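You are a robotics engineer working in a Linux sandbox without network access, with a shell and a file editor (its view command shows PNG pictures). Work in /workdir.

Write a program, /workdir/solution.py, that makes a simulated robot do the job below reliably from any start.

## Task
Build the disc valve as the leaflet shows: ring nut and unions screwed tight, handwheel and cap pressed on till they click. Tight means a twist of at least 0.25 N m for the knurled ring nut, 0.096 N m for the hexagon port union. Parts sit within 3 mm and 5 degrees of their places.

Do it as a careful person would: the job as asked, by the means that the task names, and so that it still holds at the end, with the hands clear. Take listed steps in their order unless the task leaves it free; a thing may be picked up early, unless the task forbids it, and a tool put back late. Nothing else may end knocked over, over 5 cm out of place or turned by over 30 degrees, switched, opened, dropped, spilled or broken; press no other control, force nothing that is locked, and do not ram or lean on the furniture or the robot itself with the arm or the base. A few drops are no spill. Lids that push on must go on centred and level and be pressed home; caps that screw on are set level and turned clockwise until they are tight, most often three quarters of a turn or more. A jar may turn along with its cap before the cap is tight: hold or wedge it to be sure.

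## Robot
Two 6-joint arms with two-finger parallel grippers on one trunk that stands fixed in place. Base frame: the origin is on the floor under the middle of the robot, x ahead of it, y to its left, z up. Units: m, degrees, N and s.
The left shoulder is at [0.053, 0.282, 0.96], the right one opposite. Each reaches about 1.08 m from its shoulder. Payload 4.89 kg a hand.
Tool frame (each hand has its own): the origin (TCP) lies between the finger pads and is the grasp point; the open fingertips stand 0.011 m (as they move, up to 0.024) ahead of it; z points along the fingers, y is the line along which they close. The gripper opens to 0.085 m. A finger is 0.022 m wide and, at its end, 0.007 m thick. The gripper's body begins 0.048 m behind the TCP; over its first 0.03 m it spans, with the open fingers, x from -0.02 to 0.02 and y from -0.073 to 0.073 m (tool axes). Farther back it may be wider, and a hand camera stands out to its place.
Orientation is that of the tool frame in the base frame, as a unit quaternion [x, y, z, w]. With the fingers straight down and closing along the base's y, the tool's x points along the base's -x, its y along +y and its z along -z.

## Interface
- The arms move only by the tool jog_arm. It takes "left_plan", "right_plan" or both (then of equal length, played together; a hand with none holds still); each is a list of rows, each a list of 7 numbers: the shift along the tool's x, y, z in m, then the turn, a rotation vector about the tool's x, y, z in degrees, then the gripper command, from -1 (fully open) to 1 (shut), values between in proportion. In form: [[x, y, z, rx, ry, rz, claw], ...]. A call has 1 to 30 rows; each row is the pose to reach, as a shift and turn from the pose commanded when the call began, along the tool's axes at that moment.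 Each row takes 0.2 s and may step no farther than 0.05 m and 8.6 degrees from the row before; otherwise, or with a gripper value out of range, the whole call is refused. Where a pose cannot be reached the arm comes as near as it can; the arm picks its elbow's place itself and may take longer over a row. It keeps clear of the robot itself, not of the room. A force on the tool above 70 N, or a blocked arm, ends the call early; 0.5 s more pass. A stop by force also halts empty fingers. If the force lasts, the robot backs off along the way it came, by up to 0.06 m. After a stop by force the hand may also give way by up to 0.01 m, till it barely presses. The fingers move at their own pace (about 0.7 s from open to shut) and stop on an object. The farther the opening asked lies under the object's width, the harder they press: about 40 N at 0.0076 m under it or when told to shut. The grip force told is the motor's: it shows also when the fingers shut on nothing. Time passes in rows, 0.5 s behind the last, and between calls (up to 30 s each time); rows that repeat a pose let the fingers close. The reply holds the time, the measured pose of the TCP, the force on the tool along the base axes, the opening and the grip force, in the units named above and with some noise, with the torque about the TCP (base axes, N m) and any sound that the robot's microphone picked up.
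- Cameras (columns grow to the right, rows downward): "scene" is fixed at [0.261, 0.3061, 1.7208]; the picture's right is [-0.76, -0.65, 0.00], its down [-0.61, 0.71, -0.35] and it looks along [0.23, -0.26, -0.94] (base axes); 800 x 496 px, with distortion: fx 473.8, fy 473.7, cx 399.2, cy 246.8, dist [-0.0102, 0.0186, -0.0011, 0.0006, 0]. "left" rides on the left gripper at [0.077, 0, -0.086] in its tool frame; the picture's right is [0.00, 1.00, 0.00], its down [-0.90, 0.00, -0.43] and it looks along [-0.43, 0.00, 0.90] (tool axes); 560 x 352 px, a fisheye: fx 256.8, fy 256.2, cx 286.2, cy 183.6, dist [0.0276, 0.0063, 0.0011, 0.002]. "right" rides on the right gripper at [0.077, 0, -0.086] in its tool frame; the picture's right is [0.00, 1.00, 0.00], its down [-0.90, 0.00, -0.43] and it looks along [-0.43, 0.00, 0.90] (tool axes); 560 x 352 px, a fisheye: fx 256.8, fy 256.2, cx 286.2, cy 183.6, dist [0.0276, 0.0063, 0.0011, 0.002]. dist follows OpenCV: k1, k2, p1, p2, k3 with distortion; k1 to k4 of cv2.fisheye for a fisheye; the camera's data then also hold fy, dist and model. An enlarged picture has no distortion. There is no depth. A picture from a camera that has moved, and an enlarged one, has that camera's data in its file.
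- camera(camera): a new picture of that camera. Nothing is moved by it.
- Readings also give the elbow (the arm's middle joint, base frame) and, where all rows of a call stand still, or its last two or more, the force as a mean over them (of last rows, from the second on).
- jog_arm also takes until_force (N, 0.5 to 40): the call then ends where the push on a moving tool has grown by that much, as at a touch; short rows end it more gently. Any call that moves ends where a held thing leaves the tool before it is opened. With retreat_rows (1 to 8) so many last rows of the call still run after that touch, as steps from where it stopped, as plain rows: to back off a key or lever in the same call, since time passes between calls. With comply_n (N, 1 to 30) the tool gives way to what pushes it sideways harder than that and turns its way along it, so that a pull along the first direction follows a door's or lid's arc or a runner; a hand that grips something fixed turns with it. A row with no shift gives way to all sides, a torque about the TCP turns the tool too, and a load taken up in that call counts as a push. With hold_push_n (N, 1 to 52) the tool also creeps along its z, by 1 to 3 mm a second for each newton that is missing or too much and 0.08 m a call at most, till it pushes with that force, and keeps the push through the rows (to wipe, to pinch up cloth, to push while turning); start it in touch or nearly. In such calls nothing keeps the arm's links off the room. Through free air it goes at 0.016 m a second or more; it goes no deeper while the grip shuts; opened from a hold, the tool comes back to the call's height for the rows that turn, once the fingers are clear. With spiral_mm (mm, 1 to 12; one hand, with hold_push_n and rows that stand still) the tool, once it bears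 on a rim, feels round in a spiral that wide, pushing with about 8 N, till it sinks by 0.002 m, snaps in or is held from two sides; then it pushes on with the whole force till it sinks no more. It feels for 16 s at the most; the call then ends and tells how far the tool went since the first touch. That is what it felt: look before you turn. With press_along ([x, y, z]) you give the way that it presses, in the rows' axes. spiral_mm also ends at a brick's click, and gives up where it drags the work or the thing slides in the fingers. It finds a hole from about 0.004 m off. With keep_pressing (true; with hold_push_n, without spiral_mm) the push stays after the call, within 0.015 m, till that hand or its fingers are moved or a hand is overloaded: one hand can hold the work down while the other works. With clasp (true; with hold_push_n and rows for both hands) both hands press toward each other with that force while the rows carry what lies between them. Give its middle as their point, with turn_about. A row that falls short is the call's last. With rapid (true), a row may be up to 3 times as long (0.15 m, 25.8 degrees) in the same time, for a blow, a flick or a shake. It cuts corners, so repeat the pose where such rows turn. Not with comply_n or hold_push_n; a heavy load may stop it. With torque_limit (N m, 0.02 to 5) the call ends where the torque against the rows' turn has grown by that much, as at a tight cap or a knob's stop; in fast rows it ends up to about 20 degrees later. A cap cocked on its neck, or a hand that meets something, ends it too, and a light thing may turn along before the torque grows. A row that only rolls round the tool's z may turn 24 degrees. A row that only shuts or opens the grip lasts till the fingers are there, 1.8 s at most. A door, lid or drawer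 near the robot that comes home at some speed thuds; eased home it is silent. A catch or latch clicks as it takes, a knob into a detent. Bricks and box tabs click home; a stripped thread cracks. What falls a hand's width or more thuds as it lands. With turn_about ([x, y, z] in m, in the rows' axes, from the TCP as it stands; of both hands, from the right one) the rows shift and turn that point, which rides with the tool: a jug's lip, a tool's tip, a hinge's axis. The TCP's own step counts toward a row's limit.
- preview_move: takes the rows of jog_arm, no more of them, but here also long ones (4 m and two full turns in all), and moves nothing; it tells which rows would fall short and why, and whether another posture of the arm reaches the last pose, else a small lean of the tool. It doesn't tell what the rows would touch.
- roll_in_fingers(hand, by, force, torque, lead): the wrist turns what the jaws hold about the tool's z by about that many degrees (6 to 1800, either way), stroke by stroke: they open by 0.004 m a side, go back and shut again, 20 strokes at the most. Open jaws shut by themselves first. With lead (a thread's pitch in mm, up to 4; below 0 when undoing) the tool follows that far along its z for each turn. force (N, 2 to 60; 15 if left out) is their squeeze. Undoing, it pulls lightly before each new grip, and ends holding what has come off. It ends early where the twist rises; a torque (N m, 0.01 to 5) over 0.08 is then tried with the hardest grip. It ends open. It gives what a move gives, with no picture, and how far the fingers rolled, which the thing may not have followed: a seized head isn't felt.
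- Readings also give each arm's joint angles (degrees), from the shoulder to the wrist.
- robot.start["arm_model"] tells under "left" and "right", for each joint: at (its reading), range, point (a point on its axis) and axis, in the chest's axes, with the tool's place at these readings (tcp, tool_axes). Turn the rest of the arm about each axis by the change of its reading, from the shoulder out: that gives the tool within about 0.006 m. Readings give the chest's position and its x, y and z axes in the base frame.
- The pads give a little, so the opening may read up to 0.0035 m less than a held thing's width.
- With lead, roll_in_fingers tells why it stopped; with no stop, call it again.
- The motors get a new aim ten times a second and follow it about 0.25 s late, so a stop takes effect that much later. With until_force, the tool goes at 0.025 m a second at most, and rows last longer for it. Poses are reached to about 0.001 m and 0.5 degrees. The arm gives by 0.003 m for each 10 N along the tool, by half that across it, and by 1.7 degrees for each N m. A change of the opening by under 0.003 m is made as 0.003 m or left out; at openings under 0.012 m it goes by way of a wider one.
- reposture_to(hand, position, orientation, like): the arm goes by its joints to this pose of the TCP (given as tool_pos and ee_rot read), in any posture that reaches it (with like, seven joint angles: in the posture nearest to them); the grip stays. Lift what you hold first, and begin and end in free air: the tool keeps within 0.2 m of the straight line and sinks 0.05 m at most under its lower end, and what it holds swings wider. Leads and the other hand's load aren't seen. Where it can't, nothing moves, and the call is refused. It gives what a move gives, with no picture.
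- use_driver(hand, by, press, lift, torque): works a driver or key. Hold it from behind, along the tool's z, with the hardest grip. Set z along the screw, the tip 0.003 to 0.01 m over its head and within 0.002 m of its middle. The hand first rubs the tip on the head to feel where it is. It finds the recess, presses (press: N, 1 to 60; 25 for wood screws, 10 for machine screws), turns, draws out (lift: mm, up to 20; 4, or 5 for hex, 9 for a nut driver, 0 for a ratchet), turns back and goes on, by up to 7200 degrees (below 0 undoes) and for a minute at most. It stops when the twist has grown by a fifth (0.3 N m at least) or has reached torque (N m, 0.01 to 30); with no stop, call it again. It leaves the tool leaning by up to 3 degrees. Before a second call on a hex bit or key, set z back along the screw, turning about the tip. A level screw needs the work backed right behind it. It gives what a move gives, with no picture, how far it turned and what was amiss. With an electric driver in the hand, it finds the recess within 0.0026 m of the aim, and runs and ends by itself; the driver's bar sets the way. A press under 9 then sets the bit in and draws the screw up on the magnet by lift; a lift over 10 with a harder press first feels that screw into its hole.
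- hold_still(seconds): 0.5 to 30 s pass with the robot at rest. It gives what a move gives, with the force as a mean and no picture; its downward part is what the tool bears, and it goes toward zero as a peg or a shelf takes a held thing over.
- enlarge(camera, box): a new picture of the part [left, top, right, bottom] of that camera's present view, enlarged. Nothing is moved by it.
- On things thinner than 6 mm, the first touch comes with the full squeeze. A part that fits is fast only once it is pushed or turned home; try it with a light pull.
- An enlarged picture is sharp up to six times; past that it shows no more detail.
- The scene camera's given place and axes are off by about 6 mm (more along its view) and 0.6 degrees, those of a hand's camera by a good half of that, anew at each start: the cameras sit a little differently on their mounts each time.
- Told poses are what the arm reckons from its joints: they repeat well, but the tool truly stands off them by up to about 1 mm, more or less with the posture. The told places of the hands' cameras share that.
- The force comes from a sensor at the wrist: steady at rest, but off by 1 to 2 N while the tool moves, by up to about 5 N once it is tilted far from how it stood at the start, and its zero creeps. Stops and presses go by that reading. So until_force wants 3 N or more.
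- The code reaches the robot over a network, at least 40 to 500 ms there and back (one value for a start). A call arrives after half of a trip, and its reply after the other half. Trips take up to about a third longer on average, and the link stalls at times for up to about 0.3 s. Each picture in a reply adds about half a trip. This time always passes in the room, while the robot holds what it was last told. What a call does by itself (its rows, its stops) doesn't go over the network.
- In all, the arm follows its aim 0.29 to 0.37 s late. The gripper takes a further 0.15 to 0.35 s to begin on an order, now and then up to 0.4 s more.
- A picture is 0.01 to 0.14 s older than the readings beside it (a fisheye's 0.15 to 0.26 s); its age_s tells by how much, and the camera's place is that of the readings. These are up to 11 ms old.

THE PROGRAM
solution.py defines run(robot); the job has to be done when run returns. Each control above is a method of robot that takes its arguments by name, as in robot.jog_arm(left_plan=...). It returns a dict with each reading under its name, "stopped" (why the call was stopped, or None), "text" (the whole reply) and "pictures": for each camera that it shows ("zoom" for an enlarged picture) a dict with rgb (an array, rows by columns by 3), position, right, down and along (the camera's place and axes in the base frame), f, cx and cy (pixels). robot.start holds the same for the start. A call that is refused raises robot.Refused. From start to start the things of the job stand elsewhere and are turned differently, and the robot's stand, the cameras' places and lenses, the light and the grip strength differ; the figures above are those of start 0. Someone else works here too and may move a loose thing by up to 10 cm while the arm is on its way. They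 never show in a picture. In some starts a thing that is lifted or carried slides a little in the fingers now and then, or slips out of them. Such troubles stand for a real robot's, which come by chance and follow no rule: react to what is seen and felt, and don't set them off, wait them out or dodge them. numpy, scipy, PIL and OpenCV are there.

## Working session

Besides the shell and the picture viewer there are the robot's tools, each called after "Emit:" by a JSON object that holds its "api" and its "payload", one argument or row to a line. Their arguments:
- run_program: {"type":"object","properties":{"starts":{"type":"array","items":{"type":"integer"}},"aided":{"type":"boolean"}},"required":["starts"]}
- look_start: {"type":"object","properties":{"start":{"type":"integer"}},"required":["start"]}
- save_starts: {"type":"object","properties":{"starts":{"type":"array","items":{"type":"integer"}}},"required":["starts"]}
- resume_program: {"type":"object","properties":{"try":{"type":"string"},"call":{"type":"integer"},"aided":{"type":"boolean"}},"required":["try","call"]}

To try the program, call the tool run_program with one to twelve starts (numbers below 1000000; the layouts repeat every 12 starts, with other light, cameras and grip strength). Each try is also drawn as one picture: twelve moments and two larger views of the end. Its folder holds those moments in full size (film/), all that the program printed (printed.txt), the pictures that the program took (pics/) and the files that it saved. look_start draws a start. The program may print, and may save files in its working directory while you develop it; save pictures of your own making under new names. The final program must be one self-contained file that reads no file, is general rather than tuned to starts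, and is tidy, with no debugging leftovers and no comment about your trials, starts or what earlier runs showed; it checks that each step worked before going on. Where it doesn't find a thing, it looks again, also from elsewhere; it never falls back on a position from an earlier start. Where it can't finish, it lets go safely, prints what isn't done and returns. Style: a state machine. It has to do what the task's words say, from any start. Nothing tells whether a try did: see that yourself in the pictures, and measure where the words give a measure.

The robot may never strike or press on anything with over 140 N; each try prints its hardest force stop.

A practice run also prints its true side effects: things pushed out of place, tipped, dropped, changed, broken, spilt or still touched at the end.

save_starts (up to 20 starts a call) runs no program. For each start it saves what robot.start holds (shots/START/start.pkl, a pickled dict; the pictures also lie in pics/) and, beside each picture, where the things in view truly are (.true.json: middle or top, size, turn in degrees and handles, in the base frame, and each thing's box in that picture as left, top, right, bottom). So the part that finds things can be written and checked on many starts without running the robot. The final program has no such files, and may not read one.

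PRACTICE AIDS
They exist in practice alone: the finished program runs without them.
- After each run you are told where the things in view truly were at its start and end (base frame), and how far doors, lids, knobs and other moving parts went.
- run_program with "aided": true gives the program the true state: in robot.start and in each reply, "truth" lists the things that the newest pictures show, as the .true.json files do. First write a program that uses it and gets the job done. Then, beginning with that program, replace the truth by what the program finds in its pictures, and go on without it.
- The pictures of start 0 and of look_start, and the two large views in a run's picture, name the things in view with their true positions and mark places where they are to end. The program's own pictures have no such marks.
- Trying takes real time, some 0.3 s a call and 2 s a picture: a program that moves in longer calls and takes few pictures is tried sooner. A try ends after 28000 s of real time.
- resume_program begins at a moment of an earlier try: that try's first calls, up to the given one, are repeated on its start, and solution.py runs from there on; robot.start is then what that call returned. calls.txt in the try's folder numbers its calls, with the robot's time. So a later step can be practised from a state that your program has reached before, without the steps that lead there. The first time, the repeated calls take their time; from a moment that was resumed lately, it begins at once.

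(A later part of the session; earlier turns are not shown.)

View /tmp/m.jpg

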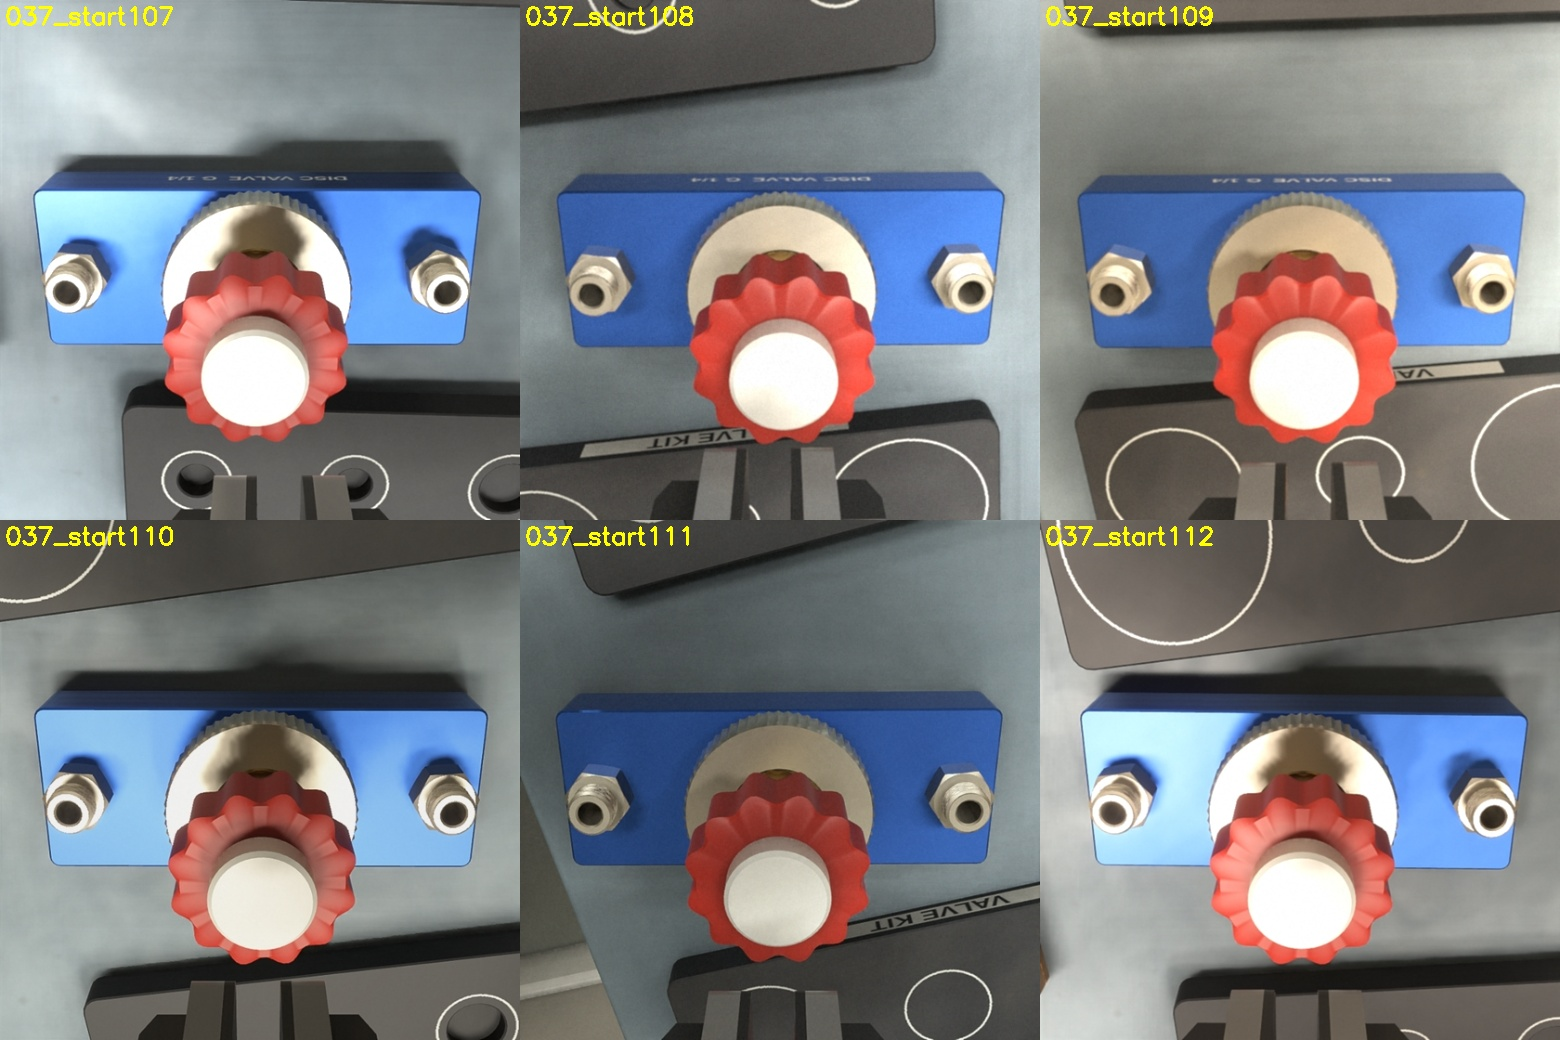

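View /workdir/runs/037_start109/film.png

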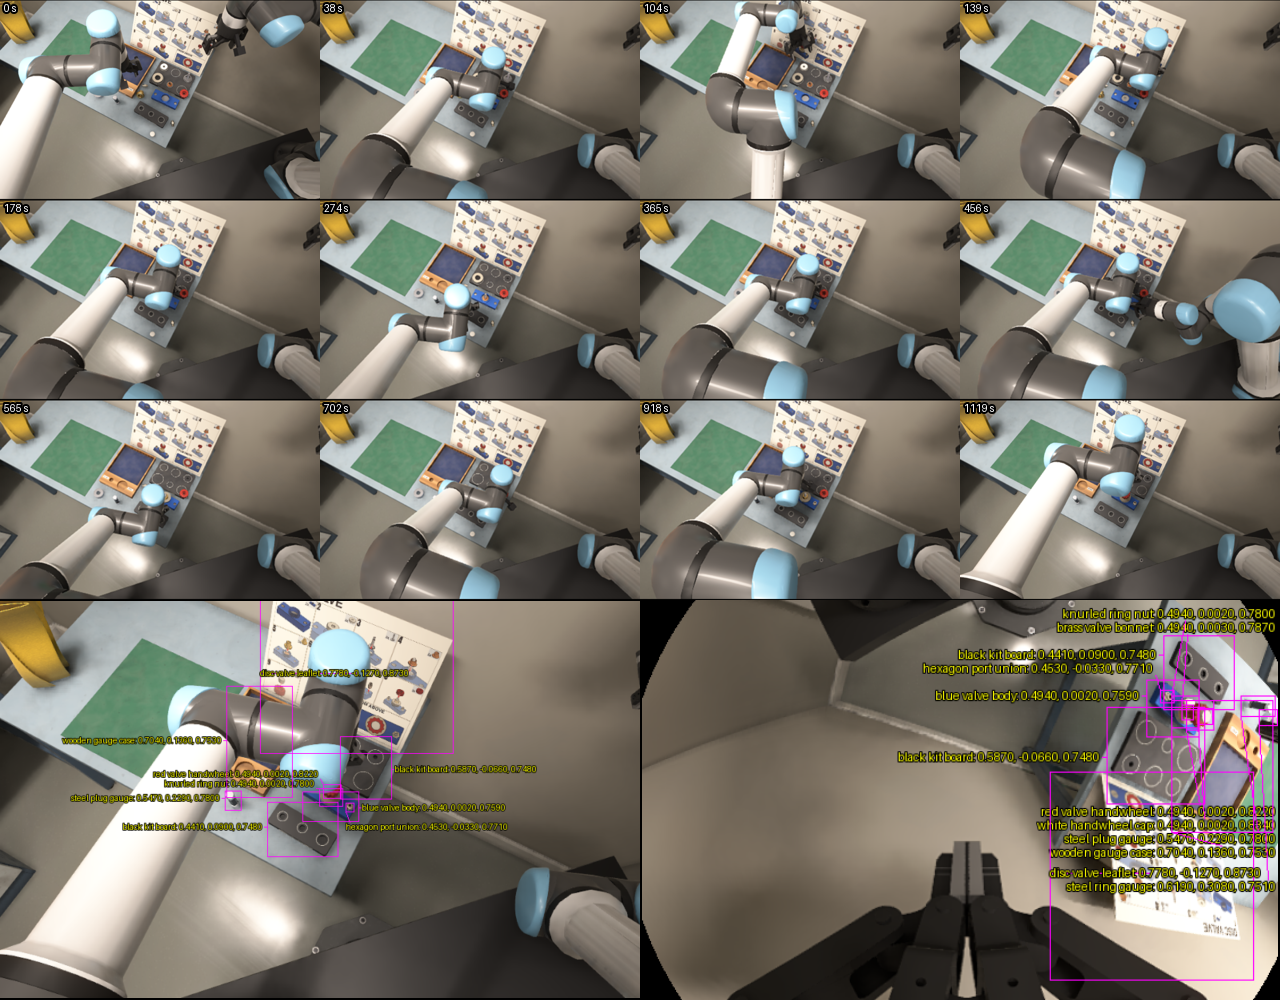

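```bash
cd /workdir; grep -n "TIGHT\|snap\|click\|is built\|print(" solution.py | cut -c1-170; grep -n "def tighten" solution.py; cmp solution.py runs/037_start107/solution.py && cmp solution.py runs/036_start101/solution.py && echo same; grep -n "open(\|pickle\|truth\|^import\|^from" solution.py
```

```text
934:        self.clicks = self.knocks = 0
950:        self.clicks += bool(re.search(r"heard:.*(snap|click)", reply.get("text", "")))
1045:    def snap(self, point, radius):
1061:        picture = self.snap(point, radius)
1068:            pictures = [self.snap(point, reach)]
1070:            pictures = [self.snap(point + 0.62 * reach * level(self.yaw + 45 + 90 * k), 0.53 * reach)
1809:                print(f"{state.__name__}: {trouble}")
2110:        self.chances, hand.clicks = self.chances - 1, 0
2130:            print(f"place: the {kind.name} does not go in")
2161:            done, remedy = self.secured and above < (3 if self.hand.clicks else 1.5), self.press
2256:        self.secured = hand.clicks > 0 or self.visits["press"] > 2
2284:        print("The valve is built.")
2289:        print("Not done:", ", ".join(kind.name for kind, _ in self.todo))
2226:    def tighten(self):
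same
2:import collections
3:import dataclasses
4:import functools
5:import itertools
6:import math
7:import re
9:import cv2
10:import numpy as np
11:from scipy import ndimage, optimize
12:from scipy.spatial.transform import Rotation
```

```bash
cd /workdir; sed -n 2145,2303p solution.py
```

```text
    def check(self):
        """Looks how the part sits on the valve, and decides whether the step is done."""
        bench, kind = self.bench, self.kind
        yaw = self.across_body() + 180 * (self.visits["check"] > 3)
        self.go(self.planner.viewpoint(self.site(kind.home) + kind.shape.middle, 0, 0.18 + kind.shape.height / 2,
                                       yaw, bench.body, *bench.fitted))
        if not self.look_at_body():
            return self.check
        if not (self.look_at_part(kind.home - 1, kind.home + 6) or self.look_at_part(kind.home + 7, kind.entry + 2)):
            bench.move(self.part, bench.loose, bench.body.pose @ self.part.pose)
            return self.inspect
        above = self.height - kind.home
        if kind.pitch:
            done, remedy = self.secured and above < 2, self.screw if above < 7 else None
        elif kind in (HANDWHEEL, CAP):
            done, remedy = self.secured and above < (3 if self.hand.clicks else 1.5), self.press
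        else:
            done = above < (1.5 if kind.press else 2.5) and angle(self.part.pose.z, UP) < 4
            remedy = self.press if kind.press else None
        if done:
            self.todo.pop(0)
            self.visits.clear()
            self.part, self.planner.caution, self.planner.tried = None, 0.0, []
            return self.choose
        if remedy and (self.visits["check"] % 5 or above < 2):
            return remedy
        bench.move(self.part, bench.loose, bench.body.pose @ self.part.pose)
        return self.inspect

    def screw(self):
        """Runs the part down its thread, stroke by stroke, until it stalls on its seat."""
        hand, kind = self.hand, self.kind
        width, tips = kind.hold[0] * MM, kind.hold[1] * MM + tip_reach(kind.hold[0] * MM)
        opening, idle_strokes = width + (5.5 if kind is UNION else 10) * MM, 0
        yaw, stroke = self.planner.sweep(self.site(kind.home) + tips * UP, opening)
        grasp = lambda: Pose(tool_axes(yaw), self.site(self.height) + tips * UP)
        hand.grip(opening)
        self.go(grasp().shifted(12 * MM * UP))
        while idle_strokes < 3:
            before = self.height
            require(hand.glide(grasp().shifted(8 * MM * UP), 5 * MM) and not hand.feel_towards(grasp(), 8),
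                    f"the fingers met something above the {kind.name}")
            hand.grip(0)
            require(abs(hand.opening - width) < 4 * MM, f"the fingers did not shut on the {kind.name}")
            last = (before - kind.home) / kind.pitch * 360 < stroke + 120
            stalled = not hand.play(hand.rolls(stroke, 7 if last else 15), hold_push_n=4, torque_limit=0.09)
            hand.grip(opening)
            hand.rise(13 * MM)
            back = hand.rolls(20 - (yaw - hand.yaw + 20) % 360, 22)
            require(hand.play(back + back[-1:] * 2), "the hand was stopped in turning")
            if not (self.look_at_body() and self.look_at_part(before - 2, before)):
                return self.check
            sank = before - self.height > 0.3 * kind.pitch * stroke / 360
            if self.height < kind.home + 1 and (stalled or not sank):
                return self.line_up
            idle_strokes += not sank
        return self.check

    def line_up(self):
        """Brings the fingers over the seated part's grip. For the nut, the other hand holds the body down."""
        hand, helper, kind, body = self.hand, self.helper, self.kind, self.bench.body.pose
        width, tips = (size * MM for size in kind.wrench)
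        along = heading(body.R[:, 0])
        yaws = along + (heading(self.part.pose.R[:, 0]) + np.arange(0, 360, 60) if kind is UNION
                        else 15 + np.arange(0, 360, 30))
        hand.grip(width + (7 if kind is UNION else 10) * MM)
        tools = self.planner.uprights(self.site(self.height) + (tips + tip_reach(width)) * UP,
                                      sorted(yaws, key=lambda yaw: abs(wrap(yaw - 15 - along, 180))),
                                      hand.opening, self.part)
        tool, way = self.plan_help(tools) if kind is NUT else (tools[0], None)
        self.grasp = Grasp(tool, width, hand.opening, tool.shifted(24 * MM * UP))
        self.go(self.grasp.hover)
        if way:
            self.way_back = way[::-1] + [helper.pose] * 3
            require(helper.play(way), "the other hand was stopped on its way")
            helper.tare()
            require(helper.feel_towards(way[-1].shifted(-12 * MM * UP), 4) and helper.bear_down(20, keep_pressing=True),
                    "the other hand does not bear on the valve body")
        return self.tighten

    def tighten(self):
        """Gives the seated part its full twist, measured at the wrist.

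        Where the body is not held and may turn along, the hand pushes it onto the bench meanwhile.
        """
        hand, kind, grasp = self.hand, self.kind, self.grasp
        hand.tare(4)
        require(not hand.feel_towards(grasp.tool, 8), f"the fingers met something above the {kind.name}")
        hand.grip(0)
        require(abs(hand.opening - grasp.width) < 3 * MM, f"the fingers did not shut on the {kind.name}")
        push = {} if self.way_back else {"hold_push_n": 12 if kind is NUT else 9}
        self.secured = hand.twist_to(kind.twist, **push) and hand.pose.p[2] > grasp.tool.p[2] - 2.3 * MM
        hand.grip(grasp.opening)
        self.withdraw_helper()
        hand.rise(20 * MM)
        return self.check

    def press(self):
        """Pushes the part home with the fingertips, harder at each try."""
        hand, (opening, force) = self.hand, self.kind.press
        hand.grip(opening * MM)
        top = self.site(self.height) + (self.kind.shape.height + tip_reach(hand.opening)) * UP
        tool = self.planner.uprights(top, self.across_body() + np.array([0, 180, 90, 270]), hand.opening,
                                     self.bench.body, *self.bench.fitted)[0]
        self.go(tool.shifted(8 * MM * UP))
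        hand.tare()
        require(hand.feel_towards(tool.shifted(-4 * MM * UP), 4) and abs(hand.pose.p[2] - top[2]) < 3 * MM,
                f"the top of the {self.kind.name} was not felt")
        hand.bear_down(min(force * (0.8 + 0.2 * self.visits["press"]), 42))
        hand.rise(15 * MM)
        self.secured = hand.clicks > 0 or self.visits["press"] > 2
        return self.check

    def recover(self):
        """Gets the hands clear after trouble, and finds out what has become of the part."""
        hand, bench = self.hand, self.bench
        if not self.calibrated:
            return self.find_body
        hand.rest()
        if hand.load and not self.holds():
            over_site = bench.body.pose and norm((hand.pose @ hand.held.p - self.site())[:2]) < 6 * MM
            if over_site:
                self.leave_on_valve(self.kind.let_go)
            else:
                self.part.seen_at = hand.pose.at_height(bench.top).p
                hand.let_go(hand.opening + 6 * MM)
                bench.move(self.part, bench.loose)
        elif not hand.load and hand.claw == 1:
            hand.grip(hand.opening + 6 * MM)
        self.withdraw_helper()
        if hand.pose.p[2] < bench.top + 0.14:
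            hand.rise(40 * MM)
        else:
            over_bench = [*np.mean(bench.footholds, axis=0), bench.top + 0.3]
            hand.glide(hand.pose.shifted(0.3 * (over_bench - hand.pose.p)))
        return self.survey

    def finish(self):
        print("The valve is built.")
        self.hand.glide(self.hand.pose.at_height(self.bench.top + 0.25))

    def give_up(self):
        """Lets go of the part on the bench, clears the hand and tells what is left to do."""
        print("Not done:", ", ".join(kind.name for kind, _ in self.todo))
        hand = self.hand
        self.withdraw_helper()
        if hand and hand.load:
            if way := self.planner.route((self.rest @ hand.held.inv).shifted(25 * MM * UP)):
                hand.play(way)
            hand.feel_towards(hand.pose.at_height(self.bench.top), 4)
        if hand:
            hand.let_go(hand.opening + 8 * MM)
            hand.glide(hand.pose.at_height(max(hand.pose.p[2], self.bench.top + 0.25)))


def run(robot):
    job = Job(robot)
    job.run(job.find_body)
```

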